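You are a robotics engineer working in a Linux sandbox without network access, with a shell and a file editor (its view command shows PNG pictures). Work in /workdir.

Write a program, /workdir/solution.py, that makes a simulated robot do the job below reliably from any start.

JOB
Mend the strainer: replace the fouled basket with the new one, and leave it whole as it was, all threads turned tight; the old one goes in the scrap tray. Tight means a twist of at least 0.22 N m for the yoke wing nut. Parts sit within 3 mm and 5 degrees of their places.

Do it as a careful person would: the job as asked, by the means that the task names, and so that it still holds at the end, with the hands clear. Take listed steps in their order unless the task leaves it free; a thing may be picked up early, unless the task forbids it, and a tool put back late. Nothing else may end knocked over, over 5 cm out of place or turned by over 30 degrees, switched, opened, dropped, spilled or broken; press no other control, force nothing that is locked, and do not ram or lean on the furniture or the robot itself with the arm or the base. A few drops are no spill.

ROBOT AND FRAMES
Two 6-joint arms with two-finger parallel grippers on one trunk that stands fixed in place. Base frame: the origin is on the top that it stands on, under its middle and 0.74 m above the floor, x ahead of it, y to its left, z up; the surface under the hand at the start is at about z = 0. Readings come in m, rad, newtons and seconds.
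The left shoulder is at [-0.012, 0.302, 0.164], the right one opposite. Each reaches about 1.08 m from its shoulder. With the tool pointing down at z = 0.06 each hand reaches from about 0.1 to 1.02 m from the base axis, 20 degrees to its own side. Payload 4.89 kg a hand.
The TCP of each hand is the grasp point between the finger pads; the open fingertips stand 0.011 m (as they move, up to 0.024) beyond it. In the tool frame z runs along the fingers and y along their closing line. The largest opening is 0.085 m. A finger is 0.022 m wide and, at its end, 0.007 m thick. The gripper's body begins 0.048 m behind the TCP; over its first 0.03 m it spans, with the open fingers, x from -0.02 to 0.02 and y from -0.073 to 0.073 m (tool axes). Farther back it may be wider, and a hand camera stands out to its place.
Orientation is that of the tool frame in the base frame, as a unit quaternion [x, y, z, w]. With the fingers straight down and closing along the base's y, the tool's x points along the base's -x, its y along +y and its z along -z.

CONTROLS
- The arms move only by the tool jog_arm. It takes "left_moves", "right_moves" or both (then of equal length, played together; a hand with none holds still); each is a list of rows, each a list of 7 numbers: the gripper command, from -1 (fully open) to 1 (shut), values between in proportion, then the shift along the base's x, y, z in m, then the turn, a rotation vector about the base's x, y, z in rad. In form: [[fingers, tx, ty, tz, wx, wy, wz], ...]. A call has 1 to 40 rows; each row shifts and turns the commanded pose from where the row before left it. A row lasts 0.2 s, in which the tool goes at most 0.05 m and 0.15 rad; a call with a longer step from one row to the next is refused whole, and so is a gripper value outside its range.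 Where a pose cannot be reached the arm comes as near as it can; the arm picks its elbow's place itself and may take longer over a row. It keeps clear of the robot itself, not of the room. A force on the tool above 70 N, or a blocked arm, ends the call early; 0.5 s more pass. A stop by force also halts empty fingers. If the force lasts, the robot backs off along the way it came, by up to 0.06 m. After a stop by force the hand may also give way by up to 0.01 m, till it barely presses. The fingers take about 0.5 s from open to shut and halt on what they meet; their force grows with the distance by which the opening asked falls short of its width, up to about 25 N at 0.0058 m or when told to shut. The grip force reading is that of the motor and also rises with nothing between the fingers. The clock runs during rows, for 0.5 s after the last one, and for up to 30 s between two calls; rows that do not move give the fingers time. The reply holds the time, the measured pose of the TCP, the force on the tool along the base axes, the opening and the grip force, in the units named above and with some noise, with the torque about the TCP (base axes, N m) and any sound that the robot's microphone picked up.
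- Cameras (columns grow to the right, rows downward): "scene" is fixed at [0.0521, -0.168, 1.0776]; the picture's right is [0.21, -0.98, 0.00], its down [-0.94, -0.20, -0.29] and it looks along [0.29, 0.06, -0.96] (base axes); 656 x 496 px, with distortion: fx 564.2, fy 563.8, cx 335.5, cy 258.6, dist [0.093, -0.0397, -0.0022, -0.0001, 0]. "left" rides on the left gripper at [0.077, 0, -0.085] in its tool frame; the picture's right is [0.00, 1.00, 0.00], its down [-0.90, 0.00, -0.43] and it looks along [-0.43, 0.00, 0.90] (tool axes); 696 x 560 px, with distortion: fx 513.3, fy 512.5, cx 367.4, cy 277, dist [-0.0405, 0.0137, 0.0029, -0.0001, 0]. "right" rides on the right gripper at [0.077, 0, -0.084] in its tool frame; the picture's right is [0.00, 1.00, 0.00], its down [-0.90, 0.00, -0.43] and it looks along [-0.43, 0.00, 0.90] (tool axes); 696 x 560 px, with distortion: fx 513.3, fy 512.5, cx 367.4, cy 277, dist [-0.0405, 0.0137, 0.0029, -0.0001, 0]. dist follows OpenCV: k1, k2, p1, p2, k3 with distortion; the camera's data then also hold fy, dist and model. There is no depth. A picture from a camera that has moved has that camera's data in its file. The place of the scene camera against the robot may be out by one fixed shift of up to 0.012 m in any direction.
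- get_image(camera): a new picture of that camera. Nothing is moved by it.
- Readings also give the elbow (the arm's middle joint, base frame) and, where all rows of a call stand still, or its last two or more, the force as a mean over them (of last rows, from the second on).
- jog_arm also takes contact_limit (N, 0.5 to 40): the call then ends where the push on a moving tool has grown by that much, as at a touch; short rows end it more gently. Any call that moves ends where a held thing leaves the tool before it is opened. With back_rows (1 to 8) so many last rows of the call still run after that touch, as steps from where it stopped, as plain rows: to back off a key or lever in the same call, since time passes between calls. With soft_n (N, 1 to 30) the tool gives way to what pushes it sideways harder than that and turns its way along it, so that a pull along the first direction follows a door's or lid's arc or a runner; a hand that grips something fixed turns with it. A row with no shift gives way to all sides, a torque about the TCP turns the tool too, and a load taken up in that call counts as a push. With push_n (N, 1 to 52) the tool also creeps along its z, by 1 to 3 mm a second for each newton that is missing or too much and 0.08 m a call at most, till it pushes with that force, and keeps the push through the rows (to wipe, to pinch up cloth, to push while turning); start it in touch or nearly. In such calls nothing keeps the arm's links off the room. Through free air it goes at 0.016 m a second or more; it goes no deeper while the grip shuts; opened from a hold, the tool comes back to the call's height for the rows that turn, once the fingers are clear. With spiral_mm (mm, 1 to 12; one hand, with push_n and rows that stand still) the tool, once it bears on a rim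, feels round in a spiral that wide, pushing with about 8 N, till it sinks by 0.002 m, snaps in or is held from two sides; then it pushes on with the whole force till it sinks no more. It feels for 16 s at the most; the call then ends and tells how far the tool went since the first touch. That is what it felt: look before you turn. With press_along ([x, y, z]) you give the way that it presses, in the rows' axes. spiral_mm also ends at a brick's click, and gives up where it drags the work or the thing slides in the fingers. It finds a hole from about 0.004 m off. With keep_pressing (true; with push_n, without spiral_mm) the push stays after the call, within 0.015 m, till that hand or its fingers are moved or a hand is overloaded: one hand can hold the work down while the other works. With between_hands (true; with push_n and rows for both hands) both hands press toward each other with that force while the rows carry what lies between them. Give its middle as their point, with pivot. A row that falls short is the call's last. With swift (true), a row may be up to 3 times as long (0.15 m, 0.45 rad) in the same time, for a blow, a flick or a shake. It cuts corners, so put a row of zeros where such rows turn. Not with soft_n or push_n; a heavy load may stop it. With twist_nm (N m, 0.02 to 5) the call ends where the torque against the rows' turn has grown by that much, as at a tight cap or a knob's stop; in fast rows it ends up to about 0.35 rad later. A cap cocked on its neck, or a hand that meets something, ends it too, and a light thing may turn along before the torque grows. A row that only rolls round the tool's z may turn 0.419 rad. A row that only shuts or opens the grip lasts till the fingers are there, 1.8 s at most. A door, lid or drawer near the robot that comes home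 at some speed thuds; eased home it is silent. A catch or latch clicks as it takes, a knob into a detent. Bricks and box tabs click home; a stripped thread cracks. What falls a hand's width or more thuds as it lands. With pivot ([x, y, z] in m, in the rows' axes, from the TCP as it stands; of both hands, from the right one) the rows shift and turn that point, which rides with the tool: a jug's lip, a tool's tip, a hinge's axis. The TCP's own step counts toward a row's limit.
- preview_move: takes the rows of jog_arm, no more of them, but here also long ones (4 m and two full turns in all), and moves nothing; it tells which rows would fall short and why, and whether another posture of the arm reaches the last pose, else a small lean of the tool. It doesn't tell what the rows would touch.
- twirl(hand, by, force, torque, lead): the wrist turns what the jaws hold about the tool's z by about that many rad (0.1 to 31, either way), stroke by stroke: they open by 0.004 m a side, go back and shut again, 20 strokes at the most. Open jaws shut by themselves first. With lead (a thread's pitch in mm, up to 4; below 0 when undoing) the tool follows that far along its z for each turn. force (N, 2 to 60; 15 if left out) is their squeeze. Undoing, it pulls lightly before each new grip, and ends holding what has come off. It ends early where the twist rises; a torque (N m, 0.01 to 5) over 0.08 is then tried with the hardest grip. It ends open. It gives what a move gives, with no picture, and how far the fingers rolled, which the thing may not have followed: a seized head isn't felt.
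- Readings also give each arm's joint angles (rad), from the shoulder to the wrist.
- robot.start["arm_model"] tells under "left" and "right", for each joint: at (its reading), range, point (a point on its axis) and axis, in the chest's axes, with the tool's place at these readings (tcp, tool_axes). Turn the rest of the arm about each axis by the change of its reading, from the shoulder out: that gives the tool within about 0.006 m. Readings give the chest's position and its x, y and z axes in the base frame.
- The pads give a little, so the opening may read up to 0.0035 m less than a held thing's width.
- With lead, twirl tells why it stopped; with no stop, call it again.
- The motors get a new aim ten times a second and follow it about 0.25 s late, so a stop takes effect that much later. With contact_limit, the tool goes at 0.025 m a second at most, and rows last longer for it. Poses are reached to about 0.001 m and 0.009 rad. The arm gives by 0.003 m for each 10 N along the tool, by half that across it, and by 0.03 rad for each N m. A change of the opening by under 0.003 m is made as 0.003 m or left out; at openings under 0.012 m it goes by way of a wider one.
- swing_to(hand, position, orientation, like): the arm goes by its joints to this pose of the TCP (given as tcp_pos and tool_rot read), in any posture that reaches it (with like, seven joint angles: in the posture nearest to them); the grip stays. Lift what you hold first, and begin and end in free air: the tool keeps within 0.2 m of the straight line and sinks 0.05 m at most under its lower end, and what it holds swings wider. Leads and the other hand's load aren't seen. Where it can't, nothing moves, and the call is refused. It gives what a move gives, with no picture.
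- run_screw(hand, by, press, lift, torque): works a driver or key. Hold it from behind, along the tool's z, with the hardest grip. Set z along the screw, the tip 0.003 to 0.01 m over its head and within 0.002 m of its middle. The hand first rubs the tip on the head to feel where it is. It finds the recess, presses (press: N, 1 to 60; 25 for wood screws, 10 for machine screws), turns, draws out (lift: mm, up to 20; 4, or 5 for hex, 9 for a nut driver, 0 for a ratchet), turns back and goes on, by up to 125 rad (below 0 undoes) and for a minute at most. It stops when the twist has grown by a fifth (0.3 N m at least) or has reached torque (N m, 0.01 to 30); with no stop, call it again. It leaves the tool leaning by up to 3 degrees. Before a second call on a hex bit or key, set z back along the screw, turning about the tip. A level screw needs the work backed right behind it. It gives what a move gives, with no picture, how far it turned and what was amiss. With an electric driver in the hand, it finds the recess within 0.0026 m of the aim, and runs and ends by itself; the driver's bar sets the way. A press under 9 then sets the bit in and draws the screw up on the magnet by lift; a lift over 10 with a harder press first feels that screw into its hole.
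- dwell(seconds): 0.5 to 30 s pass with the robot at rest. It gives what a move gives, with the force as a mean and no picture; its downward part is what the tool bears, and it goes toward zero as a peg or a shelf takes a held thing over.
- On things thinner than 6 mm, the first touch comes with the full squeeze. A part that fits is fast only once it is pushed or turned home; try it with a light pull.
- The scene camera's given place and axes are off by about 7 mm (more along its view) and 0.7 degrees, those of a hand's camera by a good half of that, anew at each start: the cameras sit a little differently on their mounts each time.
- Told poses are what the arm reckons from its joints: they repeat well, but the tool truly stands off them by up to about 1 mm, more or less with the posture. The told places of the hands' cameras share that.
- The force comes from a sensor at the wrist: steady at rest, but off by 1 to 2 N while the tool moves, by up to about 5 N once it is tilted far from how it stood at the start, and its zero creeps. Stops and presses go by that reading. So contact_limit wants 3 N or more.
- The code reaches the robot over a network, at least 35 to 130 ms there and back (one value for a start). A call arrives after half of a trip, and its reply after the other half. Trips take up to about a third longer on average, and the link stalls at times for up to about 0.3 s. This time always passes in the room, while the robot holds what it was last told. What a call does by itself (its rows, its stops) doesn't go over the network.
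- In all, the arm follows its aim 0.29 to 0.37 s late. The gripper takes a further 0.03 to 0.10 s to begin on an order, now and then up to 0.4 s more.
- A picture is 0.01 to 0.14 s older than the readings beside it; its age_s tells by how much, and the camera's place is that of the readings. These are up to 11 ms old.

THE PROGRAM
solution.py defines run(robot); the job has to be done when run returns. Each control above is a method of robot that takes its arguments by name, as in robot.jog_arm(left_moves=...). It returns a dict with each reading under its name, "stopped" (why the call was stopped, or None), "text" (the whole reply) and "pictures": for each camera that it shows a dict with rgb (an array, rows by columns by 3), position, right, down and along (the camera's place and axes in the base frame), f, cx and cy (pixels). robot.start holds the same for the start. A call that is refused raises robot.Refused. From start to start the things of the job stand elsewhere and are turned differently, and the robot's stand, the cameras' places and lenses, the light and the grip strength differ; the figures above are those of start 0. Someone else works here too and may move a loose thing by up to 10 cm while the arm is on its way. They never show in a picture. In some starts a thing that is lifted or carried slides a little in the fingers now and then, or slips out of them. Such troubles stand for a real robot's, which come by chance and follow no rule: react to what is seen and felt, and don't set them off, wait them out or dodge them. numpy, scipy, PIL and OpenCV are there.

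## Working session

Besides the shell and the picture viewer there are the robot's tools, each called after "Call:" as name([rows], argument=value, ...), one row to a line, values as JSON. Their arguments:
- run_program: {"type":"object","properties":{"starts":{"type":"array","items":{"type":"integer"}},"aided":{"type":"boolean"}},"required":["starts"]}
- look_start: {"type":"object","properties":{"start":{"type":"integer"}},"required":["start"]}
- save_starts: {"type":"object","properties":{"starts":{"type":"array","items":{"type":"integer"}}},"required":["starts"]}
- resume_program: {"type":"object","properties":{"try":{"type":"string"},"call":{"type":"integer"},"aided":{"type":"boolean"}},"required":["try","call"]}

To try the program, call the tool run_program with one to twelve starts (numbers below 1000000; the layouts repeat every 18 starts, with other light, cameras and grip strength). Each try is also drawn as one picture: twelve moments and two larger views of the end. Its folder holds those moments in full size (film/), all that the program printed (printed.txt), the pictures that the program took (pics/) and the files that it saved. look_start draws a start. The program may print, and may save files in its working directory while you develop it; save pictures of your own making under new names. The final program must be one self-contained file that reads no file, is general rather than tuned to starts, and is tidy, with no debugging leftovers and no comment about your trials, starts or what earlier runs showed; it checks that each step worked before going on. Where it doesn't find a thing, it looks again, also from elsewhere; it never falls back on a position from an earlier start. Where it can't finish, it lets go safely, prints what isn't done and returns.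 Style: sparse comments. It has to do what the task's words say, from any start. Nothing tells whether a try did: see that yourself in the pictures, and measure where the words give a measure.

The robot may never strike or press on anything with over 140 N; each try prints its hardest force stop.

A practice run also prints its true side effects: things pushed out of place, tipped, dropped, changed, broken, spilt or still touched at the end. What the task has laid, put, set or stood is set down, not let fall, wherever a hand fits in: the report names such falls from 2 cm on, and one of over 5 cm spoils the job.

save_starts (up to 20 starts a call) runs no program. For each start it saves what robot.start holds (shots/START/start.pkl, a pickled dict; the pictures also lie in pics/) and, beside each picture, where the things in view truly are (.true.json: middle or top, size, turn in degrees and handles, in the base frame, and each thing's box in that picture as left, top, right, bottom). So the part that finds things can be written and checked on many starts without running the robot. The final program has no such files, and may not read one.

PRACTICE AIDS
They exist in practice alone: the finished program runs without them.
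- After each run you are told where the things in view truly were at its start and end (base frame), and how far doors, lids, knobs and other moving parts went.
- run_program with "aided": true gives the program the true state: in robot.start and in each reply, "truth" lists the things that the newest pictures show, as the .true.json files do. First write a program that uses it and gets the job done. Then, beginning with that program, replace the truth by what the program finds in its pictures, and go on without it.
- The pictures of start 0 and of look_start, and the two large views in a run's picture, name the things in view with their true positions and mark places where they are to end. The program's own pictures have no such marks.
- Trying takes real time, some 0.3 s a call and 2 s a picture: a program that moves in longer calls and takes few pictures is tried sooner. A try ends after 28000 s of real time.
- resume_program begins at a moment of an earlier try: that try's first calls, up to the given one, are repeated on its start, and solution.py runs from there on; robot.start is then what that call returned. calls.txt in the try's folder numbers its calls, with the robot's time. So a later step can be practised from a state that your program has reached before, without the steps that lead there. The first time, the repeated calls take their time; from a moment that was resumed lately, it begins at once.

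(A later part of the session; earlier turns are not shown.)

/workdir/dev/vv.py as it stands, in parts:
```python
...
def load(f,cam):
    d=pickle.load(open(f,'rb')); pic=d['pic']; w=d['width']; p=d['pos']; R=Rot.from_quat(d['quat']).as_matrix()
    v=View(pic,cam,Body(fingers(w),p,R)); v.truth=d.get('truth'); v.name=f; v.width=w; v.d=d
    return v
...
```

```bash
cd /workdir && cat src/a_vision.py
```

```text
"""Mends the strainer: opens it, swaps the basket, closes it and tightens both wing nuts.

The right hand does the work. Every part is located by fitting its shape to the hand camera's pictures.
"""
from collections import namedtuple
from functools import cache, cached_property
from itertools import product

import cv2
import numpy as np
from scipy.spatial import ConvexHull
from scipy.spatial.transform import Rotation as Rot

MM = 0.001
PI = np.pi
UP = np.array([0.0, 0.0, 1.0])
DOWN = np.diag([-1.0, 1.0, -1.0])
TABLE, STEEL, BRONZE, BRASS, RED, GRIME = range(6)


def turn(*vector):
    return Rot.from_rotvec(np.ravel(vector)).as_matrix()


def rotvec(matrix):
    return Rot.from_matrix(matrix).as_rotvec()


def wrap(angle, period=2 * PI):
    return (angle + period / 2) % period - period / 2


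def heading(vector):
    return np.arctan2(vector[..., 1], vector[..., 0])


def norm(vector):
    return np.linalg.norm(vector, axis=-1)


def unit(vector):
    return vector / norm(vector)


def spread(weights, count):
    """Indices drawn evenly in proportion to the weights."""
    total = np.cumsum(weights)
    return np.searchsorted(total, (np.arange(count) + 0.5) / count * total[-1])


# ---------------------------------------------------------------- shapes (mm)

def lathe(*profile, x=0.0, sides=48):
    a = np.arange(sides) * 2 * PI / sides
    return np.vstack([np.c_[x + r * np.cos(a), r * np.sin(a), np.full(sides, z)] for r, z in profile])


def box(xs, ys, zs):
    return np.array([(x, y, z) for x in xs for y in ys for z in zs], float)


class Shape:
    """Convex solids, as (colour, corners), with points sampled on their edges and faces.

    rings are further edges (x, radius, z, facing up or down); hidden solids only block the view."""

    def __init__(self, solids=(), rings=(), hidden=(), step=2.0):
        self.solids = solids
        edges, planes, skin, colours = [], [], [np.zeros((0, 3))], []
        rng = np.random.default_rng(0)
        for i, (colour, corners) in enumerate([*solids, *((None, h) for h in hidden)]):
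            hull = ConvexHull(corners)
            planes.append(np.unique(hull.equations.round(5), axis=0) * [1, 1, 1, MM])
            normals = hull.equations[:, :3]
            for face, corner in np.argwhere(hull.neighbors > np.arange(len(normals))[:, None]):
                pair = normals[[face, hull.neighbors[face, corner]]]
                if i < len(solids) and pair[0] @ pair[1] < 0.9999:
                    edges.append([*corners[np.delete(hull.simplices[face], corner)], *pair])
            if colour is not None:
                faces = corners[hull.simplices]
                area = norm(np.cross(faces[:, 1] - faces[:, 0], faces[:, 2] - faces[:, 0]))
                faces = faces[spread(area, int(hull.area / (3 * step) ** 2) + 1)]
                skin.append((faces * rng.dirichlet([1, 1, 1], len(faces))[..., None]).sum(1))
                colours += [colour] * len(faces)
        for x, radius, z, facing in rings:
            ring = lathe((radius, z), x=x)
            edges += [[a, b, facing * UP, facing * UP] for a, b in zip(ring, np.roll(ring, 1, 0))]
        self.corners = np.vstack([*(corners for _, corners in solids), *hidden]) * MM
        self.middle = (self.corners.min(0) + self.corners.max(0)) / 2
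        self.planes = np.vstack(planes)
        self.first_plane = np.cumsum([0] + [len(p) for p in planes[:-1]])
        self.skin, self.colours = np.vstack(skin) * MM, np.array(colours, int)
        a, b, n1, n2 = np.reshape(edges, (-1, 4, 3)).transpose(1, 0, 2)
        length = norm(b - a)
        count = np.maximum(1, np.round(length / step)).astype(int)
        edge = np.repeat(np.arange(len(a)), count)
        along = (np.arange(len(edge)) - (np.cumsum(count) - count)[edge] + 0.5) / count[edge]
        self.points = (a[edge] + (b - a)[edge] * along[:, None]) * MM
        self.strokes = ((b - a) / count[:, None])[edge] * MM
        self.faces = np.stack([n1[edge], n2[edge]])
        bend = (n1 * n2).sum(1)
        self.sharp = ((bend < 0.9) | (bend > 0.9999))[edge]

    def blocks(self, eye, points):
        """Which rays from the eye to the points pass through the shape, in its own frame."""
        start = self.planes[:, :3] @ eye + self.planes[:, 3] + 0.15 * MM
        slope = (points - eye) @ self.planes[:, :3].T + 1e-12
        t = -start / slope
        enter = np.maximum.reduceat(np.where(slope < 0, t, 0), self.first_plane, axis=1)
        leave = np.minimum.reduceat(np.where(slope > 0, t, 1), self.first_plane, axis=1)
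        return (enter < np.minimum(leave, 1)).any(1)


class Body:
    """A shape at a pose. play: how far a fit may shift (m) and turn (rad) it along the axes."""

    def __init__(self, shape, p, R=np.eye(3), play=np.zeros(6), axes=np.eye(3)):
        self.shape, self.p, self.R = shape, np.array(p, float), np.array(R)
        self.play, self.axes = np.array(play, float), axes
        self.score = self.outline = self.seen = 0.0

    @property
    def yaw(self):
        return heading(self.R[:, 0])

    @property
    def middle(self):
        return self.world(self.shape.middle)

    @property
    def tilt(self):
        return np.arccos(np.clip(self.R[2, 2], -1, 1))

    @property
    def corners(self):
        return self.world(self.shape.corners)

    @property
    def bottom(self):
        return self.corners[:, 2].min()

    def world(self, points):
        return np.asarray(points) @ self.R.T + self.p

    def local(self, points):
        return (np.asarray(points) - self.p) @ self.R

    def moved(self, shift=0.0, spin=np.eye(3)):
        """A copy, turned about its middle and shifted."""
        R = spin @ self.R
        return Body(self.shape, self.middle + shift - R @ self.shape.middle, R, self.play, self.axes)

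    def resting(self, spot):
        """A copy that rests on a spot."""
        return self.moved(spot - np.r_[self.middle[:2], self.bottom])

    def gaps(self, points):
        """How far each point is from the body, at least."""
        heights = self.local(points) @ self.shape.planes[:, :3].T + self.shape.planes[:, 3]
        return np.maximum.reduceat(heights, self.shape.first_plane, axis=-1).min(-1)


STUD_X, STUD_TOP = 58, 188
WING = np.array([(x, y, z) for y in (-2.3, 2.3)
                 for x, z in ((7, 1.5), (19.3, 10.4), (20.8, 19), (18.1, 23), (12.5, 23), (7, 12))])
NUT = Shape([(BRASS, lathe((9, 0), (9, 11.7))), (BRASS, WING), (BRASS, WING * [-1, 1, 1])],
            [(0, 4.4, 11.7, 1), (0, 4.4, 0, -1)], step=1.0)
YOKE = Shape([(STEEL, box((-72, 72), (-11, 11), (0, 11.8)))],
             [(x, 5.1, z, facing) for x in (-STUD_X, STUD_X) for z, facing in ((11.8, 1), (0, -1))], step=1.5)
LID = Shape([(BRONZE, lathe((44, 6), (44, 12.5))), (BRONZE, lathe((24, 35), (24, 38.5), (22.6, 40)))],
            hidden=[lathe((22, 12), (22, 35), sides=16), lathe((30.5, 0), (30.5, 6), sides=16)])
TAB = box((-13, 13), (-3.6, 3.6), (90, 120.7))
BASKET = Shape([(STEEL, lathe((28.3, 0), (28.3, 85))), (STEEL, lathe((28.8, 85), (28.8, 90))), (STEEL, TAB),
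                (None, box((-26, 26), (-4, 4), (88, 90)))], [(0, 26, 90, 1)])
FOULED = Shape([(colour and GRIME, corners) for colour, corners in BASKET.solids], [(0, 26, 90, 1)])
STUD = Shape([(None, lathe((4, 159), (4, STUD_TOP - 1), (3.1, STUD_TOP), sides=24))], step=1.0)
POT = Shape([(None, box((-100, 100), (-65, 65), (0, 12))), (BRONZE, lathe((50, 12), (50, 20.5))),
             (BRONZE, lathe((44.2, 113.5), (44.2, 124.6)))]
            + [(None, corners + [x, 0, 0]) for x in (-STUD_X, STUD_X)
               for corners in (STUD.solids[0][1], lathe((7, 110), (7, 159), sides=24))],
            [(0, 32, 124.6, 1)],
            [lathe((37, 20), (37, 114), sides=16), box((-85, 85), (-13, 13), (45, 110))], step=3.0)
BORE = Shape(hidden=[box((32, 44), (-12, 12), (20, 124.6)) @ turn(0, 0, a) for a in np.arange(12) * PI / 6])
TRAY = Shape([(RED, box((-85, 85), (-75, 75), (0, 30)))], step=4.0)
TRAY_WALLS = Shape(hidden=[corners * side for side in ([1, 1, 1], [-1, -1, 1]) for corners in (
    box((80, 85), (-75, 75), (0, 30)), box((-85, 85), (70, 75), (0, 30)))])
MAST = Shape(hidden=[lathe((85, 0), (85, 140), (40, 400), sides=12)])
STRAINER = Shape([*POT.solids, *((colour, corners + [x, 0, z]) for shape, x, z in (
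    (LID, 0, 119), (YOKE, 0, 159), (NUT, STUD_X, 171), (NUT, -STUD_X, 171)) for colour, corners in shape.solids)],
    hidden=[lathe((37, 20), (37, 114), sides=16)], step=3.0)


def fingertip(width):
    """How far the fingers reach beyond the TCP at this opening."""
    return np.interp(width, [0.020, 0.042, 0.060, 0.085], [0.0245, 0.0227, 0.0195, 0.011])


@cache
def fingers(width):
    y, tip = width / 2 / MM, fingertip(width) / MM
    finger = [box((-11.5, 11.5), (y - 0.3, y + 8.5), (tip - 39, tip + 0.5)),
              np.vstack([box((-10, 10), (y + 7, y + 13), [tip - 5]),
                         box((-16, 16), (y + 5, y + 22), (tip - 38, tip - 60))]),
              np.vstack([box((-21, 21), (y + 4, y + 22), [tip - 42]),
                         box((-21, 21), (y / 2 + 4, y / 2 + 55), [-65])])]
    return Shape([(None, corners * [1, side, 1]) for corners in finger for side in (1, -1)], step=8.0)


# ---------------------------------------------------------------- seeing

class Camera:
    """What is learnt about the hand camera: the error of its told place, and the table's colour in it.

    error rides with the camera; bias is fixed in the base frame."""

    def __init__(self):
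        self.error, self.bias = np.zeros(6), np.zeros(3)
        self.table = None


class View:
    def __init__(self, picture, camera, hand):
        self.camera, self.hand, self.rgb = camera, hand, picture['rgb']
        self.told_p = np.array(picture['position'])
        self.told_R = turn(rotvec(np.column_stack([picture[axis] for axis in ('right', 'down', 'along')])))
        self.focal = np.array([picture['f'], picture.get('fy', picture['f'])])
        self.centre = np.array([picture['cx'], picture['cy']])
        self.dist = np.array(picture.get('dist', np.zeros(5)), float)
        self.size = np.array(self.rgb.shape[1::-1])
        r, g, b = cv2.split(self.rgb.astype(np.float32) * np.float32(120 / max(np.median(self.rgb), 20)))
        layers = [cv2.GaussianBlur(c, (0, 0), blur) for c, blur in (((r + g + b) / 3, 0.7), (r - b, 1), (r - g, 1))]
        self.gradient = [cv2.merge([cv2.Scharr(c, cv2.CV_32F, dx, 1 - dx, scale=1 / 32) for c in layers])
                         for dx in (1, 0)]
        r, g, b = cv2.split(np.log(cv2.GaussianBlur(self.rgb.astype(np.float32), (0, 0), 1.5) + 6))
        self.chroma = np.dstack([r - b, r - g])

    @property
    def p(self):
        return self.told_p - self.camera.bias + self.told_R @ self.camera.error[:3]

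    @property
    def R(self):
        return self.told_R @ turn(self.camera.error[3:])

    @cached_property
    def colours(self):
        """One mask for each of the named colours, judged against the table's."""
        warm, red = np.moveaxis(self.chroma - self.camera.table, 2, 0)
        return np.stack([(abs(warm) < 0.13) & (abs(red) < 0.06),
                         (warm < -0.09) & (warm > -0.55),
                         (warm > 0.25) & (red > 0.28 * warm) & (red < 0.65 * warm),
                         (warm > 0.3) & (red < 0.4 * warm),
                         (red > 0.35) & (red > 0.8 * warm),
                         (warm > -0.3) & (red < 0.4) & (self.rgb.mean(2) < 0.65 * np.median(self.rgb))])

    @cached_property
    def clutter(self):
        """Where the picture does not look like bare table."""
        edge = np.hypot(*(gradient[..., 0] for gradient in self.gradient)) > 8
        return cv2.blur((edge | ~self.colours[TABLE]).astype(np.float32), (13, 13)) > 0.35

    @cached_property
    def lines(self):
        """For eight directions, whether an edge with that normal runs near each pixel."""
        maps = []
        for a in np.arange(8) * PI / 8:
            strength, aligned = across(*self.gradient, np.float32(np.cos(a)), np.float32(np.sin(a)))
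            maps.append(cv2.dilate(clearness(strength, aligned), np.ones((5, 5))))
        return np.stack([cv2.blur(maps[i] * (1 - 0.6 * maps[i - 4]), (5, 5)) for i in range(8)])

    def project(self, points):
        c = (points - self.p) @ self.R
        x, y = np.moveaxis(np.clip(c[..., :2] / np.maximum(c[..., 2:], 0.01), -1.2, 1.2), -1, 0)
        k1, k2, p1, p2, k3 = self.dist
        r2 = x * x + y * y
        radial = 1 + r2 * (k1 + r2 * (k2 + r2 * k3))
        return self.centre + self.focal * np.stack([x * radial + 2 * p1 * x * y + p2 * (r2 + 2 * x * x),
                                                    y * radial + 2 * p2 * x * y + p1 * (r2 + 2 * y * y)], -1)

    def inside(self, pixels):
        return ((pixels > 4) & (pixels < self.size - 5)).all(-1)

    def sample(self, maps, layers, pixels, outside=0.0):
        x, y = np.moveaxis(np.clip(pixels + 0.5, 0, self.size - 1).astype(int), -1, 0)
        return np.where(self.inside(pixels), maps[layers, y, x], outside)

    def visible(self, points, bodies):
        """Indices of the points that none of the bodies hides."""
        index = np.arange(len(points))
        for body in bodies:
            index = index[~body.shape.blocks(body.local(self.p), body.local(points[index]))]
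        return index

    def edges(self, body, others):
        """The body's unhidden edge points: own coordinates, pixel, normal in the picture, length in pixels."""
        shape = body.shape
        front = ((body.local(self.p) - shape.points) * shape.faces).sum(2) > 0
        index = np.flatnonzero((front[0] != front[1]) | (shape.sharp & front[0]))
        index = index[self.visible(body.world(shape.points[index]), {body, *others})]
        points = shape.points[index]
        pixels = self.project(body.world(points))
        stroke = self.project(body.world(points + shape.strokes[index])) - pixels
        length = norm(stroke) + 1e-9
        return points, pixels, stroke[:, ::-1] * [1, -1] / length[:, None], length

    def match(self, pixels, normals, reach):
        """Offset along each normal to the picture's edges near it, and how sure that is."""
        t = np.arange(-int(2.5 * reach + 2), int(2.5 * reach + 2) + 1)
        at = (pixels[:, None] + normals[:, None] * t[:, None]).astype(np.float32)
        strength, aligned = across(*(cv2.remap(g, at, None, cv2.INTER_CUBIC) for g in self.gradient),
                                   normals[:, :1, None], normals[:, 1:, None])
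        left, mid, right = strength[:, :-2], strength[:, 1:-1], strength[:, 2:]
        peak = (mid > left) & (mid >= right)
        offset = t[1:-1] + 0.5 * peak * (left - right) / np.minimum(left - 2 * mid + right, -1e-6)
        weight = peak * clearness(mid, aligned[:, 1:-1]) * np.exp(-0.5 * (offset / reach) ** 2)
        return (weight * offset).sum(1) / (weight.sum(1) + 1e-6), weight.max(1)

    def likeness(self, body, shifts):
        """A rough measure of how well the body's edges fit at each of these shifts."""
        points, _, normals, length = self.edges(body, [])
        bins = np.round(heading(normals) * 8 / PI).astype(int) % 8
        return self.sample(self.lines, bins, self.project(body.world(points) + shifts[:, None]), 0.15) @ length

    def tint(self, body, others=()):
        """The share of the body's visible surface that has the right colour."""
        points = body.world(body.shape.skin)
        index = self.visible(points, {body, self.hand, *others})
        pixels = self.project(points[index])
        return self.sample(self.colours, body.shape.colours[index], pixels).sum() / (self.inside(pixels).sum() + 2)


def across(gx, gy, nx, ny):
    """The colour gradient along a normal, and the share of the whole gradient that this is."""
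    square = ((gx * nx + gy * ny) ** 2).sum(-1)
    return np.sqrt(square), square / ((gx * gx + gy * gy).sum(-1) + 1e-6)


def clearness(strength, aligned):
    return strength ** 2 / (strength ** 2 + 16) * aligned ** 4


def refine(views, bodies, others=(), reach=5.0, camera_play=np.zeros(6)):
    """Fits the bodies, and with camera_play the camera's error, to the edges in the views."""
    camera = views[0].camera
    play = np.concatenate([*(body.play for body in bodies), camera_play])
    free = np.flatnonzero(play)
    moved = np.zeros(len(play))
    for width in [*np.geomspace(reach, 1, 7), 1, 1]:
        H, g = np.zeros((len(play), len(play))), np.zeros(len(play))
        for i, body in enumerate(bodies):
            found = body.seen = 0.0
            for view in views:
                edges = view.edges(body, [view.hand, *bodies, *others])
                points, pixels, normals, length = (e[view.inside(edges[1])] for e in edges)
                if len(points) < 3:
                    continue
                offset, sure = view.match(pixels, normals, width)
                c = (body.world(points) - view.p) @ view.R
                pull = normals * view.focal / c[:, 2:]
                pull = np.c_[pull, -(pull * c[:, :2]).sum(1) / c[:, 2]]
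                own = pull @ view.R.T @ body.axes
                J = np.zeros((len(points), len(play)))
                J[:, 6 * i:6 * i + 6] = np.c_[own, np.cross((body.world(points) - body.middle) @ body.axes, own)]
                J[:, -6:] = -np.c_[pull, np.cross(c, pull)]
                weight = sure * length / (10 * width ** 2)
                H += J.T @ (J * weight[:, None])
                g += J.T @ (weight * offset)
                found, body.seen = found + sure @ length, body.seen + length.sum()
            body.score = body.outline = found / (body.seen + 40)
        step = np.zeros(len(play))
        step[free] = np.linalg.solve(H[np.ix_(free, free)] + np.diag(play[free] ** -2),
                                     g[free] - moved[free] / play[free] ** 2)
        moved += step
        camera.error = camera.error + step[-6:]
        for body, change in zip(bodies, step.reshape(-1, 6)):
            better = body.moved(body.axes @ change[:3], turn(body.axes @ change[3:]))
            body.p, body.R = better.p, better.R


def fitted(views, guess, others, reach=4):
    """The guess fitted to the views, with a score that also asks for the right colour."""
    body = guess.moved()
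    refine(views, [body], others, reach)
    body.score *= min(1.0, max(view.tint(body, others) for view in views) / 0.7)
    return body


def search(view, guess, radius, sweep, axis=UP, others=()):
    """The body's best fit within a radius of the guess, across the axis, and turned by up to sweep about it."""
    shape = guess.shape
    pixel = max(view.p[2] - guess.middle[2], 0.08) / view.focal[0]
    plane = np.linalg.svd([axis])[2][1:]
    ticks = np.arange(-int(radius / pixel / 4), int(radius / pixel / 4) + 1) * 4 * pixel
    grid = np.stack(np.meshgrid(ticks, ticks), -1).reshape(-1, 2)
    if radius > 0.03:
        mask = cv2.dilate(view.colours[np.unique(shape.colours)].any(0).astype(np.uint8), np.ones((13, 13)))
        grid = grid[view.sample(mask[None], 0, view.project(guess.middle + grid @ plane)) > 0]
        grid = grid[view.visible(guess.middle + grid @ plane, [view.hand, *others])]
    arm = norm((guess.corners - guess.middle) @ plane.T).max()
    spins = np.linspace(-sweep, sweep, int(2 * sweep * arm / pixel / 7) + 1)
    tiles = np.round(grid / 0.06)
    hits = []
    for tile in np.unique(tiles, axis=0):
        shifts = grid[(tiles == tile).all(1)]
        centre = shifts.mean(0)
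        for group in np.array_split(spins, int(sweep / 0.15) + 1):
            if not len(group):
                continue
            body = guess.moved(centre @ plane, turn(axis * group.mean()))
            points, _, normals, length = view.edges(body, others)
            skin = view.visible(body.world(shape.skin), [body, *others])
            if len(points) < 10 or len(skin) < 3:
                continue
            edge, skin = spread(length, 90), skin[spread(np.ones(len(skin)), 30)]
            points = np.vstack([points[edge], shape.skin[skin]])
            strokes = np.c_[-normals[edge, 1], normals[edge, 0]]
            for spin in group:
                body = guess.moved(centre @ plane, turn(axis * spin))
                at, *nudged = view.project(body.world(points) + np.vstack([np.zeros(3), plane * MM])[:, None])
                pixels = at + np.tensordot(shifts - centre, (nudged - at) / MM, 1)
                roll = (spin - group.mean()) * (axis @ view.R[:, 2])
                bins = np.round((heading(strokes) + PI / 2 + roll) * 8 / PI).astype(int) % 8
                score = (view.sample(view.lines, bins, pixels[:, :90], 0.15).mean(1)
                         * view.sample(view.colours, shape.colours[skin], pixels[:, 90:], 0.4).mean(1))
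                hits.append((score.max(), *shifts[score.argmax()], spin))
    hits = np.array(sorted(hits, reverse=True)).reshape(-1, 4)
    fits = []
    while len(hits) and len(fits) < 4:
        fits.append(fitted([view], guess.moved(hits[0, 1:3] @ plane, turn(axis * hits[0, 3])), others))
        hits = hits[norm((hits[:, 1:] - hits[0, 1:]) * [1, 1, arm]) > 16 * pixel]
    return max(fits, key=merit, default=guess.moved())


def pinpoint(views, guess, others):
    """A fit from the first view, slid along that view's ray to agree with the rest; tilted if that is clearly better."""
    shifts = np.outer(np.arange(-0.04, 0.05, 1.5 * MM), unit(views[0].p - guess.middle))
    level = fitted(views, guess.moved(shifts[sum(view.likeness(guess, shifts) for view in views[1:]).argmax()]), others)
    free = Body(level.shape, level.p, level.R, (0.005, 0.005, 0.005, 0.2, 0.2, 0.2))
    free = fitted(views, fitted(views, free, others, 6), others, 3)
    return free if free.score > 1.12 * level.score else level


def merit(body):
    return body.score * body.seen ** 0.25
```

```bash
cd /workdir && grep -n "leant on" runs/027_start118/log.txt | cut -c1-420 | head; ls runs/027_start118 | head -30; grep -n "new basket" runs/027_start118/log.txt | cut -c1-220 | head -30
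```

```text
188:   136 t365.6 n15 g-0.1 d[ -35.3  -41.7 -187.6] w[  1.6   3.  -38.2]  -> p[ 278.4 -361.    63.2] F[ 0.2 -0.3 -0.2] M-0.02 w45.2 j -0.49 0.16  ['the right upper arm leant on something, up to 16 N']
202:   147 t385.4 n40 g1.0 d[-18.8 389.8 224.6] w[ 19.9 -74.1 147.6]  -> p[259.3  29.8 296.5] F[ 1.  -0.3 -3. ] M0.02 w22.0 j 0.83 -1.30  ['the right upper arm leant on something, up to 4 N']
286:   204 t554.0 n17 g1.0 d[ 233.4 -342.3   71.8] w[-3.   5.6  0. ]  -> p[ 415.5 -491.7  248.4] F[ 0.8 -0.9 -4.3] M0.00 w47.6 j -0.56 0.75 stopped in row 16 (right hand): the arm was blocked (upper arm on something outside); the  ['the right upper arm leant on something, up to 100 N', 'hardest press of base, trunk or arm so far: 52 N', 'stops so far: 1']
288:   205 t558.1 n10 g1.0 d[-0.4  1.3 40. ] w[0. 0. 0.] [('contact_limit', 12)] -> p[ 414.6 -489.9  284. ] F[ 0.3  0.1 -3.9] M-0.04 w47.6 j -0.56 0.75  ['the right upper arm leant on something, up to 58 N', 'hardest press of base, trunk or arm so far: 52 N', 'stops so far: 1']
290:   207 t561.3 n12 g1.0 d[  9.9 -14.5 -38.8] w[-0.2 -0.2 60.1]  -> p[ 423.5 -502.7  251.2] F[ 0.7  0.3 -3.6] M0.00 w47.6 j -0.59 -0.24 stopped in row 11 (right hand): the arm was blocked (upper arm on something outside); the  ['the right upper arm leant on something, up to 30 N', 'hardest press of base, trunk or arm so far: 52 N', 'stops so far: 2']
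293:   209 t564.4 n8 g1.0 d[ 1.5 -2.3 -1.6] w[  0.   -0.1 -30. ]  -> p[ 424.9 -505.   249.7] F[ 0.4 -0.1 -3.6] M0.00 w47.6 j -0.59 0.28  ['the right upper arm leant on something, up to 12 N', 'hardest press of base, trunk or arm so far: 52 N', 'stops so far: 2']
297:   211 t566.4 n5 g1.0 d[   0.4   -0.  -158.1] w[ 0.5  0.1 -0.2]  -> p[ 425.7 -505.    91.7] F[ 0.5  0.2 -3.2] M0.00 w47.6 j -0.59 0.28  ['the right upper arm leant on something, up to 7 N', 'hardest press of base, trunk or arm so far: 52 N', 'stops so far: 2']
calls.txt
film
film.png
log.txt
pics
printed.txt
solution.py
state01.pk
state02.pk
state03.pk
state04.pk
state05.pk
state06.pk
state07.pk
state08.pk
state09.pk
state10.pk
state11.pk
state12.pk
state13.pk
state14.pk
v001.pkl
v002.pkl
v003.pkl
v004.pkl
v005.pkl
v006.pkl
v007.pkl
v008.pkl
v009.pkl
339:[ 609.2 c236] == step 7 install new basket
342:[ 614.4 c238]   see new basket True [ 169.8 -365.4    0. ] y-54.2 t0.0 s0.57/1377  | err [ 0.8 -0.4 -0.7] a1 tilt0
343:[ 614.4 c238] >> seize new basket
363:[ 620.9 c257]   see new basket True [ 170.3 -365.1    0. ] y-54.2 t0.0 s0.53/1871  | err [ 1.3 -0.1 -0.7] a1 tilt0
367:[ 628.0 c260]   see new basket True [ 169.8 -364.6    0. ] y-54.5 t0.0 s0.41/2669  | err [ 0.8  0.4 -0.7] a0 tilt0
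370:[ 634.9 c262] >> lift new basket
385:[ 651.5 c274]   see new basket True [ 294.2 -535.9    0. ] y-84.5 t0.0 s0.51/1870  | err [ 1.2  0.1 -0.6] a1 tilt0
389:[ 655.6 c276] >> find new basket
403:[ 705.5 c286]   SETTLE new basket  [ 293.3 -536.     0. ] y95.2 t0.0 s0.00/0  | err [ 0.3  0.  -0.7] a0 tilt0
406:[ 726.6 c288]   see new basket True [ 293.5 -535.9    0. ] y95.1 t0.0 s0.62/998  | err [ 0.5  0.1 -0.7] a0 tilt0
407:[ 726.6 c288] >> seize new basket
411:[ 731.9 c291]   see new basket True [ 293.6 -535.     0. ] y96.5 t0.0 s0.42/1833  | err [ 0.6  1.  -0.7] a1 tilt0
415:[ 737.3 c294]   see new basket True [ 293.7 -534.8    0. ] y96.3 t0.0 s0.39/1885  | err [ 0.7  1.2 -0.7] a1 tilt0
418:[ 741.8 c296] >> lift new basket
420:[ 743.0 c297] >> fit new basket
422:[ 746.5 c299] DROP new basket [ 300.1 -429.7  332.2] from pot 0.28738324192324527
427:[ 750.8 c301] >> find new basket
441:[ 798.5 c311]   SETTLE new basket  [ 294. -471.    0.] y124.6 t0.0 s0.00/0  | err [-0.   0.  -0.7] a-0 tilt0
444:[ 817.5 c313]   see new basket True [ 294.2 -470.9    0. ] y125.1 t0.0 s0.61/943  | err [ 0.2  0.1 -0.7] a0 tilt0
445:[ 817.5 c313] >> seize new basket
449:[ 822.1 c316]   see new basket True [ 293.3 -469.9    0. ] y125.0 t0.0 s0.44/1773  | err [-0.7  1.1 -0.7] a0 tilt0
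453:[ 826.0 c319]   see new basket True [ 293.6 -470.3    0. ] y124.5 t0.0 s0.38/1880  | err [-0.4  0.7 -0.7] a-0 tilt0
456:[ 831.1 c321] >> lift new basket
458:[ 832.2 c322] >> fit new basket
470:[ 851.6 c330]   see new basket True [ 190.2 -164.3   24. ] y-62.2 t0.0 s0.52/1344  | err [ 0.2 -0.3 -0.7] a1 tilt0
```

```bash
cd /workdir && cat dev/vv.py dev/t25.py dev/sub.py; grep -n "not where it was" -B6 runs/027_start119/log.txt | cut -c1-220 | head -60
```

```text
import sys, pickle, json, glob, time
sys.path.insert(0,'/workdir/src')
from a_vision import *
from PIL import Image, ImageDraw
np.set_printoptions(precision=4,suppress=True,linewidth=200)
MP=np.r_[.003,.003,.006,[.006]*3]
def load(f,cam):
    d=pickle.load(open(f,'rb')); pic=d['pic']; w=d['width']; p=d['pos']; R=Rot.from_quat(d['quat']).as_matrix()
    v=View(pic,cam,Body(fingers(w),p,R)); v.truth=d.get('truth'); v.name=f; v.width=w; v.d=d
    return v
def draw(v,bodies,sc=1,crop=None,text=None):
    im=cv2.resize(v.rgb,None,fx=sc,fy=sc,interpolation=cv2.INTER_CUBIC); allp=[]
    for b in bodies:
        e=v.edges(b,[v.hand,*bodies]); _,px,n,l=(x[v.inside(e[1])] for x in e)
        if len(px)<1: continue
        o,s=v.match(px,n,1.0); allp.append(px)
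        for p,q in zip(px,s):
            x,y=np.round((p+0.5)*sc-0.5).astype(int); k=2 if sc>2 else 1
            im[y:y+k,x:x+k]=(0,255,0) if q>0.3 else (255,0,255)
    im=Image.fromarray(im)
    if crop is not None:
        if len(crop)==2:
            c=np.vstack(allp) if allp else v.size[None]/2; crop=(*((c.min(0)+c.max(0))/2),*crop)
        x,y,w,h=crop
        im=im.crop((int((x-w/2)*sc),int((y-h/2)*sc),int((x-w/2)*sc)+int(w*sc),int((y-h/2)*sc)+int(h*sc)))
    if text: ImageDraw.Draw(im).text((3,3),text,fill=(255,255,0))
    return im
def mont(ims,cols,out='/workdir/pics/a.png'):
    w=max(i.width for i in ims); h=max(i.height for i in ims)
    m=Image.new('RGB',(w*min(cols,len(ims)),h*((len(ims)+cols-1)//cols)))
    for k,i in enumerate(ims): m.paste(i,((k%cols)*w,(k//cols)*h))
    m.save(out)
def truths(vs):
    T={}
    for v in vs:
        for t in v.truth:
            if 'centre' in t: T[t['name']]=t
    return T
def loadr(f):
    cam=Camera(); v=load(f,cam); cam.error=v.d['error'].copy(); cam.table=v.d['table']; cam.bias=v.d.get('bias',np.zeros(3)); return v
from vv import *
import sys
ims=[]
for a in sys.argv[1:]:
    run,n=a.split(':'); v=loadr(f'/workdir/runs/{run}/v{int(n):03d}.pkl'); ims.append(draw(v,[],1,text=a))
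mont(ims,min(3,len(ims)) if len(ims)!=4 else 2)
def sub(f,a,b):
    f='/workdir/src/'+f+'.py'
    s=open(f).read(); assert s.count(a)==1,(s.count(a),a); open(f,'w').write(s.replace(a,b))
264-[ 462.7 c182]   see fouled basket True [196.9   2.1  35.3] y141.6 t86.8 s0.43/838  | err [ 0.  -0.1  1.7] a-23 tilt81
265-[ 462.7 c182] >> seize fouled basket
266-[ 462.7 c183]   grasp (3, (0, 0, 0.07), 0.008, 0.057, 0.08) [256.2  39.   51.3] z [  0.  -0. -10.] x [-8.5 -5.3  0. ] least -0.33
267-   184 t466.2 n11 g-0.9 d[ -25.1    5.2 -150.5] w[  7.1 -25.5  30.8]  -> p[256.   38.5 104.5] F[0.6 0.1 0.4] M0.02 w80.0 j 0.89 0.34  
268-[ 466.2 c185] look 42
269-[ 466.2 c185]   see fouled basket False [196.9   2.1  35.3] y141.6 t86.8 s0.43/838  | err [ 0.  -0.1  1.7] a-23 tilt81
270:[ 466.2 c185] !! seize the fouled basket is not where it was
--
297-[ 546.6 c203]   see fouled basket True [196.8   1.9  35.3] y141.8 t86.8 s0.43/842  | err [-0.  -0.2  1.7] a-23 tilt81
298-[ 546.6 c203] >> seize fouled basket
299-[ 546.6 c204]   grasp (3, (0, 0, 0.07), 0.008, 0.057, 0.08) [258.7  40.4  50.9] z [-2.1 -1.3 -9.7] x [-8.2 -5.1  2.5] least -0.33
300-   205 t550.0 n11 g-0.9 d[ -11.1   14.  -150.3] w[  2.9 -11.3  31.7]  -> p[270.3  46.8 104.7] F[0.5 0.  0.8] M0.00 w80.0 j 0.85 0.28  
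301-[ 550.0 c206] look 51
302-[ 550.0 c206]   see fouled basket False [196.8   1.9  35.3] y141.8 t86.8 s0.43/842  | err [-0.  -0.2  1.7] a-23 tilt81
303:[ 550.0 c206] !! seize the fouled basket is not where it was
--
330-[ 633.0 c224]   see fouled basket True [196.8   2.   35.2] y141.7 t86.7 s0.43/843  | err [-0.  -0.2  1.7] a-23 tilt81
331-[ 633.0 c224] >> seize fouled basket
332-[ 633.0 c225]   grasp (3, (0, 0, 0.07), 0.008, 0.057, 0.08) [256.2  38.9  51.3] z [  0.   0. -10.] x [8.5 5.3 0. ] least -0.34
333-   226 t641.0 n34 g-0.9 d[ -25.1    5.1 -150.7] w[ 46.6 -25.5 204.9]  -> p[256.3  38.6 103.7] F[-0.2  0.6  0.5] M0.02 w80.0 j 0.89 -2.80  
334-[ 641.0 c227] look 60
335-[ 641.0 c227]   see fouled basket False [196.8   2.   35.2] y141.7 t86.7 s0.43/843  | err [-0.  -0.2  1.7] a-23 tilt81
336:[ 641.0 c227] !! seize the fouled basket is not where it was
--
363-[ 727.5 c245]   see fouled basket True [196.9   1.8  35.3] y142.3 t86.7 s0.43/842  | err [-0.  -0.3  1.7] a-23 tilt81
364-[ 727.5 c245] >> seize fouled basket
365-[ 727.5 c246]   grasp (3, (0, 0, 0.07), 0.008, 0.057, 0.08) [258.7  40.4  50.9] z [-2.1 -1.3 -9.7] x [ 8.2  5.1 -2.5] least -0.33
366-   247 t735.8 n35 g-0.9 d[ -11.2   14.1 -150.5] w[ 61.    0.7 201.2]  -> p[269.9  47.  104.7] F[0.5 0.5 0.9] M0.02 w80.5 j 0.85 -2.86  
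367-[ 735.8 c248] look 69
368-[ 735.8 c248]   see fouled basket False [196.9   1.8  35.3] y142.3 t86.7 s0.43/842  | err [-0.  -0.3  1.7] a-23 tilt81
369:[ 735.8 c248] !! seize the fouled basket is not where it was
--
396-[ 826.1 c266]   see fouled basket True [197.1   1.8  34.9] y141.4 t86.8 s0.41/840  | err [ 0.1 -0.3  1.3] a-24 tilt81
397-[ 826.1 c266] >> seize fouled basket
398-[ 826.1 c267]   grasp (3, (0, 0, 0.07), 0.008, 0.057, 0.08) [253.8  37.3  50.5] z [ 2.1  1.3 -9.7] x [-8.2 -5.1 -2.5] least -0.33
399-   268 t832.4 n15 g-0.9 d[ -39.2   -3.8 -150.9] w[ 11.4 -39.8  29.4]  -> p[241.7  29.5 103.7] F[-0.6 -0.1  1.1] M0.03 w80.5 j 0.96 0.38  
400-[ 832.4 c269] look 78
401-[ 832.4 c269]   see fouled basket False [197.1   1.8  34.9] y141.4 t86.8 s0.41/840  | err [ 0.1 -0.3  1.3] a-24 tilt81
402:[ 832.4 c269] !! seize the fouled basket is not where it was
--
433-[ 923.2 c290] look 87
434-[ 923.2 c290]   see fouled basket True [196.5   4.   35.1] y141.2 t86.5 s0.20/1558  | err [0.6 0.2 1.8] a-24 tilt81
435-   291 t930.2 n2 g-0.9 d[ 1.8 -0.1  0.3] w[-0.  -0.  -1.8]  -> p[259.7  71.4 104.5] F[0.1 0.6 0.6] M0.00 w80.0 j 1.02 0.61  
436-   292 t934.2 n16 g-0.9 d[ -2.4 -26.9 -54.3] w[ 0. -0. -0.] [('contact_limit', 5)] -> p[257.8  44.   50.1] F[0.4 0.9 1.3] M-0.01 w80.0 j 1.00 0.59  
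437-[ 934.2 c293] look 88
438-[ 934.2 c293]   see fouled basket False [196.5   4.   35.1] y141.2 t86.5 s0.20/1558  | err [0.6 0.2 1.8] a-24 tilt81
439:[ 934.2 c293] !! seize the fouled basket is not where it was
--
466-[1022.6 c311]   see fouled basket True [197.    1.8  35.1] y142.1 t86.6 s0.43/844  | err [ 0.1 -0.2  1.6] a-23 tilt81
467-[1022.6 c311] >> seize fouled basket
468-[1022.6 c312]   grasp (3, (0, 0, 0.07), 0.008, 0.057, 0.08) [256.3  38.9  51.2] z [  0.  -0. -10.] x [-8.5 -5.3  0. ] least -0.33
469-   313 t1026.0 n11 g-0.9 d[ -25.2    5.2 -150.5] w[  7.1 -25.5  31. ]  -> p[256.6  38.3 103.9] F[0.4 0.6 0.8] M0.01 w80.0 j 0.90 0.34  
470-[1026.0 c314] look 97
471-[1026.0 c314]   see fouled basket False [197.    1.8  35.1] y142.1 t86.6 s0.43/844  | err [ 0.1 -0.2  1.6] a-23 tilt81
472:[1026.0 c314] !! seize the fouled basket is not where it was
--
499-[1108.5 c332]   see fouled basket True [196.7   2.3  35.7] y142.4 t86.7 s0.44/845  | err [-0.1  0.1  2.2] a-23 tilt81
500-[1108.5 c332] >> seize fouled basket
501-[1108.5 c333]   grasp (3, (0, 0, 0.07), 0.008, 0.057, 0.08) [256.4  44.5  50.5] z [-0.3 -4.4 -9. ] x [ 8.8  4.1 -2.3] least -0.33
502-   334 t1116.7 n34 g-0.9 d[ -23.3   37.7 -150. ] w[ 23.1  24.  198.7]  -> p[258.2  71.3 104.4] F[0.4 0.6 1.6] M-0.02 w80.5 j 1.03 -2.55  
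```

```bash
cd /workdir && sed -n 176,204p runs/027_start118/log.txt | cut -c1-260; sed -n 278,298p runs/027_start118/log.txt | cut -c1-260; cd dev; cat > /tmp/t.py <<'E'
import pickle, numpy as np
for n in range(1,40):
    d=pickle.load(open(f'/workdir/runs/027_start118/v{n:03d}.pkl','rb'))
    for t in d['truth'] or []:
        if 'new' in t['name']: print(n,t['centre'],t.get('yaw'),t.get('tilt'))
E
python3 /tmp/t.py; grep -n "^136\|^204\|^147" ../runs/027_start118/calls.txt | cut -c1-300
```

```text
[ 338.3 c128] look 23
   129 t342.8 n18 g-1.0 d[-0.1  0.   0.1] w[   0.    -0.  -120.5]  -> p[ 280.6 -319.9  250. ] F[ 0.5 -0.3  0. ] M0.00 w85.2 j -0.16 0.00  
[ 342.8 c130] look 24
   131 t347.3 n18 g-1.0 d[-0.1  0.   0. ] w[   0.    -0.  -120.3]  -> p[ 280.5 -319.7  249.7] F[ 0.3  0.1 -0.6] M-0.01 w85.2 j -0.16 2.09  
[ 347.3 c132] look 25
[ 347.3 c132]   inspect [ 237.4 -319.     7. ] y-53.3 t6.5 s0.83/3146  | err [-0.2  0.4 -1.1] a-0 tilt174
[ 347.3 c132]   SETTLE yoke  [ 237.4 -319.     8.3] y-53.3 t6.5 s0.00/0  | err [-0.2  0.4  0.2] a-0 tilt174
   133 t361.0 n21 g-1.0 d[33.2 -0.   1.2] w[ 28.2  25.5 124.9]  -> p[ 313.5 -319.4  250.8] F[-1.1 -0.1 -0.3] M-0.03 w85.2 j -0.09 -0.08  
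[ 361.0 c134] look 26
[ 361.0 c134]   see yoke True [ 237.4 -319.     8.3] y-53.5 t6.5 s0.73/798  | err [-0.3  0.5  0.2] a-0 tilt174
[ 361.0 c134] >> seize yoke
[ 361.0 c135]   grasp (4, (0.03, 0, 0.006), 0.004, 0.012, 0.045) [ 263.2 -349.6   28.9] z [-3.8  3.  -8.8] x [-6.9  5.4  4.8] least -0.63
   136 t365.6 n15 g-0.1 d[ -35.3  -41.7 -187.6] w[  1.6   3.  -38.2]  -> p[ 278.4 -361.    63.2] F[ 0.2 -0.3 -0.2] M-0.02 w45.2 j -0.49 0.16  ['the right upper arm leant on something, up to 16 N']
[ 365.6 c137] look 27
[ 365.6 c137]   see yoke True [ 237.7 -319.     8.3] y-53.3 t6.5 s0.77/1125  | err [-0.   0.4  0.2] a-0 tilt174
   138 t367.0 n2 g-0.1 d[0.3 0.  0.1] w[ 0.  -0.   0.2]  -> p[ 278.5 -361.    63.2] F[ 0.3 -0.2 -0.2] M-0.01 w45.2 j -0.48 0.16  
   139 t369.8 n10 g-0.1 d[-14.8  11.6 -34.4] w[ 0.  -0.   0.1] [('contact_limit', 5)] -> p[ 264.  -348.7   29.9] F[ 0.1 -0.3 -0.3] M-0.01 w45.2 j -0.47 0.17  
[ 369.8 c140] look 28
[ 369.8 c140]   see yoke True [ 237.9 -319.2    8.3] y-53.3 t6.5 s0.73/1395  | err [0.3 0.2 0.2] a-0 tilt174
   141 t371.2 n2 g-0.1 d[ 0.3 -0.1  0. ] w[ 0.  -0.  -0.1]  -> p[ 264.  -348.7   29.9] F[ 0.3 -0.5 -0.3] M-0.03 w45.2 j -0.47 0.17  
   142 t373.1 n1 g1.0 d[0. 0. 0.] w[0. 0. 0.]  -> p[ 264.3 -349.3   30.7] F[ 0.3 -0.8  2.1] M0.03 w22.0 j -0.47 0.17  
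[ 373.1 c142] >> lift yoke
   143 t374.6 n3 g1.0 d[0.  0.  9.3] w[0. 0. 0.] [('contact_limit', 9)] -> p[ 264.  -349.3   39. ] F[ 0.2 -0.8 -3.5] M-0.07 w22.0 j -0.47 0.17  
   144 t375.8 n2 g1.0 d[ 14.  -11.   32.6] w[0. 0. 0.]  -> p[ 278.2 -360.4   71.4] F[-0.4 -0.4 -3.1] M-0.07 w22.0 j -0.48 0.16  
[ 375.8 c145] preview right hand would fall short: row 12, 13, 14 (row 12: joint 3 at its end (1 is at the shoulder); short by 0.012 m and 0.017 rad; an
[ 375.8 c146]   place [280.7 300.   11.3] y-173.3 t6.6 s0.00/0 room 0.0529535 lean 29 least -0.63
   147 t385.4 n40 g1.0 d[-18.8 389.8 224.6] w[ 19.9 -74.1 147.6]  -> p[259.3  29.8 296.5] F[ 1.  -0.3 -3. ] M0.02 w22.0 j 0.83 -1.30  ['the right upper arm leant on something, up to 4 N']
   148 t389.8 n18 g1.0 d[-17.3 263.7 -55. ] w[-25.6 -36.8  70.3]  -> p[241.7 293.7 241.2] F[ 1.9  0.4 -3. ] M0.00 w22.0 j 1.26 -2.33  
[ 389.8 c149] look 29
   198 t544.4 n10 g-0.6 d[  3.5   1.1 -35.9] w[ 0. -0.  0.] [('contact_limit', 5)] -> p[ 190.2 -163.2  165.2] F[ 0.8 -0.1  0.2] M0.00 w70.5 j 0.65 1.95  
[ 544.4 c199] look 45
[ 544.4 c199]   see lid True [ 195.4 -160.3  124. ] y106.2 t6.3 s0.54/2117  | err [-0.3  0.4 -0.1] a8 tilt6
   200 t545.7 n2 g-0.6 d[ 0.3  0.  -0. ] w[ 0. -0.  0.]  -> p[ 191.3 -163.1  165.3] F[1. 0. 0.] M-0.01 w70.5 j 0.65 1.94  
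   201 t547.8 n1 g1.0 d[0. 0. 0.] w[0. 0. 0.]  -> p[ 191.4 -163.2  165.5] F[0.9 0.1 0.3] M-0.01 w47.6 j 0.65 1.94  
[ 547.8 c201] >> lift lid
   202 t549.4 n4 g1.0 d[ 0.   0.  12.4] w[0. 0. 0.] [('contact_limit', 9)] -> p[ 191.2 -163.5  177.6] F[ 0.3  0.3 -4. ] M-0.03 w47.6 j 0.65 1.94  
[ 549.4 c203]   place [ 425. -505.    0.] y106.0 t0.0 s0.00/0 room 0.125 lean 2 least -0.63
   204 t554.0 n17 g1.0 d[ 233.4 -342.3   71.8] w[-3.   5.6  0. ]  -> p[ 415.5 -491.7  248.4] F[ 0.8 -0.9 -4.3] M0.00 w47.6 j -0.56 0.75 stopped in row 16 (right hand): the arm was blocked (upper arm on something outside); the  ['the right upper arm leant on so
[ 554.0 c204] >> recover
   205 t558.1 n10 g1.0 d[-0.4  1.3 40. ] w[0. 0. 0.] [('contact_limit', 12)] -> p[ 414.6 -489.9  284. ] F[ 0.3  0.1 -3.9] M-0.04 w47.6 j -0.56 0.75  ['the right upper arm leant on something, up to 58 N', 'hardest press of base, trunk or arm so far: 52 N', 'sto
[ 558.1 c206]   place [ 425. -505.    0.] y164.8 t0.0 s0.00/0 room 0.125 lean 2 least -0.63
   207 t561.3 n12 g1.0 d[  9.9 -14.5 -38.8] w[-0.2 -0.2 60.1]  -> p[ 423.5 -502.7  251.2] F[ 0.7  0.3 -3.6] M0.00 w47.6 j -0.59 -0.24 stopped in row 11 (right hand): the arm was blocked (upper arm on something outside); the  ['the right upper arm leant on some
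[ 561.3 c207] >> recover
[ 561.3 c208]   place [ 425. -505.    0.] y129.8 t0.0 s0.00/0 room 0.125 lean 2 least -0.63
   209 t564.4 n8 g1.0 d[ 1.5 -2.3 -1.6] w[  0.   -0.1 -30. ]  -> p[ 424.9 -505.   249.7] F[ 0.4 -0.1 -3.6] M0.00 w47.6 j -0.59 0.28  ['the right upper arm leant on something, up to 12 N', 'hardest press of base, trunk or arm so far: 52 N', 'stops so far: 2']
[ 564.4 c210] look 46
[ 564.4 c210]   held [ 424.6 -505.3  208.1] y130.2 t0.4 s0.00/0 rel [ 1.5 -0.4 41.5] [  -2.7    0.4 -180. ]  | err [-0.4 -0.1  1.1] a8 tilt1
[ 564.4 c210] >> set_down
   211 t566.4 n5 g1.0 d[   0.4   -0.  -158.1] w[ 0.5  0.1 -0.2]  -> p[ 425.7 -505.    91.7] F[ 0.5  0.2 -3.2] M0.00 w47.6 j -0.59 0.28  ['the right upper arm leant on something, up to 7 N', 'hardest press of base, trunk or arm so far: 52 N', 'stops so far: 2']
[ 566.4 c212] look 47
1 [0.193, -0.351, 0.061] 121.0 0
2 [0.193, -0.351, 0.061] 121.0 0
3 [0.193, -0.351, 0.061] 121.0 0
4 [0.199, -0.358, 0.064] 121.0 8
5 [0.193, -0.351, 0.061] 121.0 0
6 [0.193, -0.351, 0.061] 121.0 0
7 [0.193, -0.351, 0.061] 121.0 0
8 [0.193, -0.351, 0.061] 121.0 0
9 [0.193, -0.351, 0.061] 121.0 0
10 [0.193, -0.351, 0.061] 121.0 0
11 [0.193, -0.351, 0.061] 121.0 0
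12 [0.193, -0.351, 0.061] 121.0 0
13 [0.193, -0.351, 0.061] 121.0 0
14 [0.193, -0.351, 0.061] 121.0 0
15 [0.193, -0.351, 0.061] 121.0 0
16 [0.193, -0.351, 0.061] 121.0 0
17 [0.193, -0.351, 0.061] 121.0 0
18 [0.193, -0.351, 0.061] 121.0 0
19 [0.193, -0.351, 0.061] 121.0 0
20 [0.193, -0.351, 0.061] 121.0 0
21 [0.162, -0.35, 0.061] 124.0 0
22 [0.162, -0.35, 0.061] 124.0 0
23 [0.162, -0.35, 0.061] 124.0 0
24 [0.162, -0.35, 0.061] 124.0 0
25 [0.162, -0.35, 0.061] 124.0 0
26 [0.162, -0.35, 0.061] 124.0 0
27 [0.17, -0.364, 0.064] 124.0 9
28 [0.17, -0.363, 0.064] 124.0 8
29 [0.166, -0.356, 0.061] 124.0 0
30 [0.166, -0.356, 0.061] 124.0 0
31 [0.166, -0.356, 0.061] 124.0 0
32 [0.166, -0.356, 0.061] 124.0 0
33 [0.166, -0.356, 0.061] 124.0 0
34 [0.166, -0.356, 0.061] 124.0 0
35 [0.166, -0.356, 0.061] 124.0 0
36 [0.166, -0.356, 0.061] 124.0 0
37 [0.166, -0.356, 0.061] 124.0 0
38 [0.166, -0.356, 0.061] 124.0 0
39 [0.166, -0.356, 0.061] 124.0 0
136:136 365.6 s jog_arm
147:147 385.4 s jog_arm
204:204 554.0 s jog_arm
```

```bash
cd /workdir/dev && OMP_NUM_THREADS=1 python3 t25.py 027_start119:42 027_start119:88 027_start119:41
```

```text
(no output)
```

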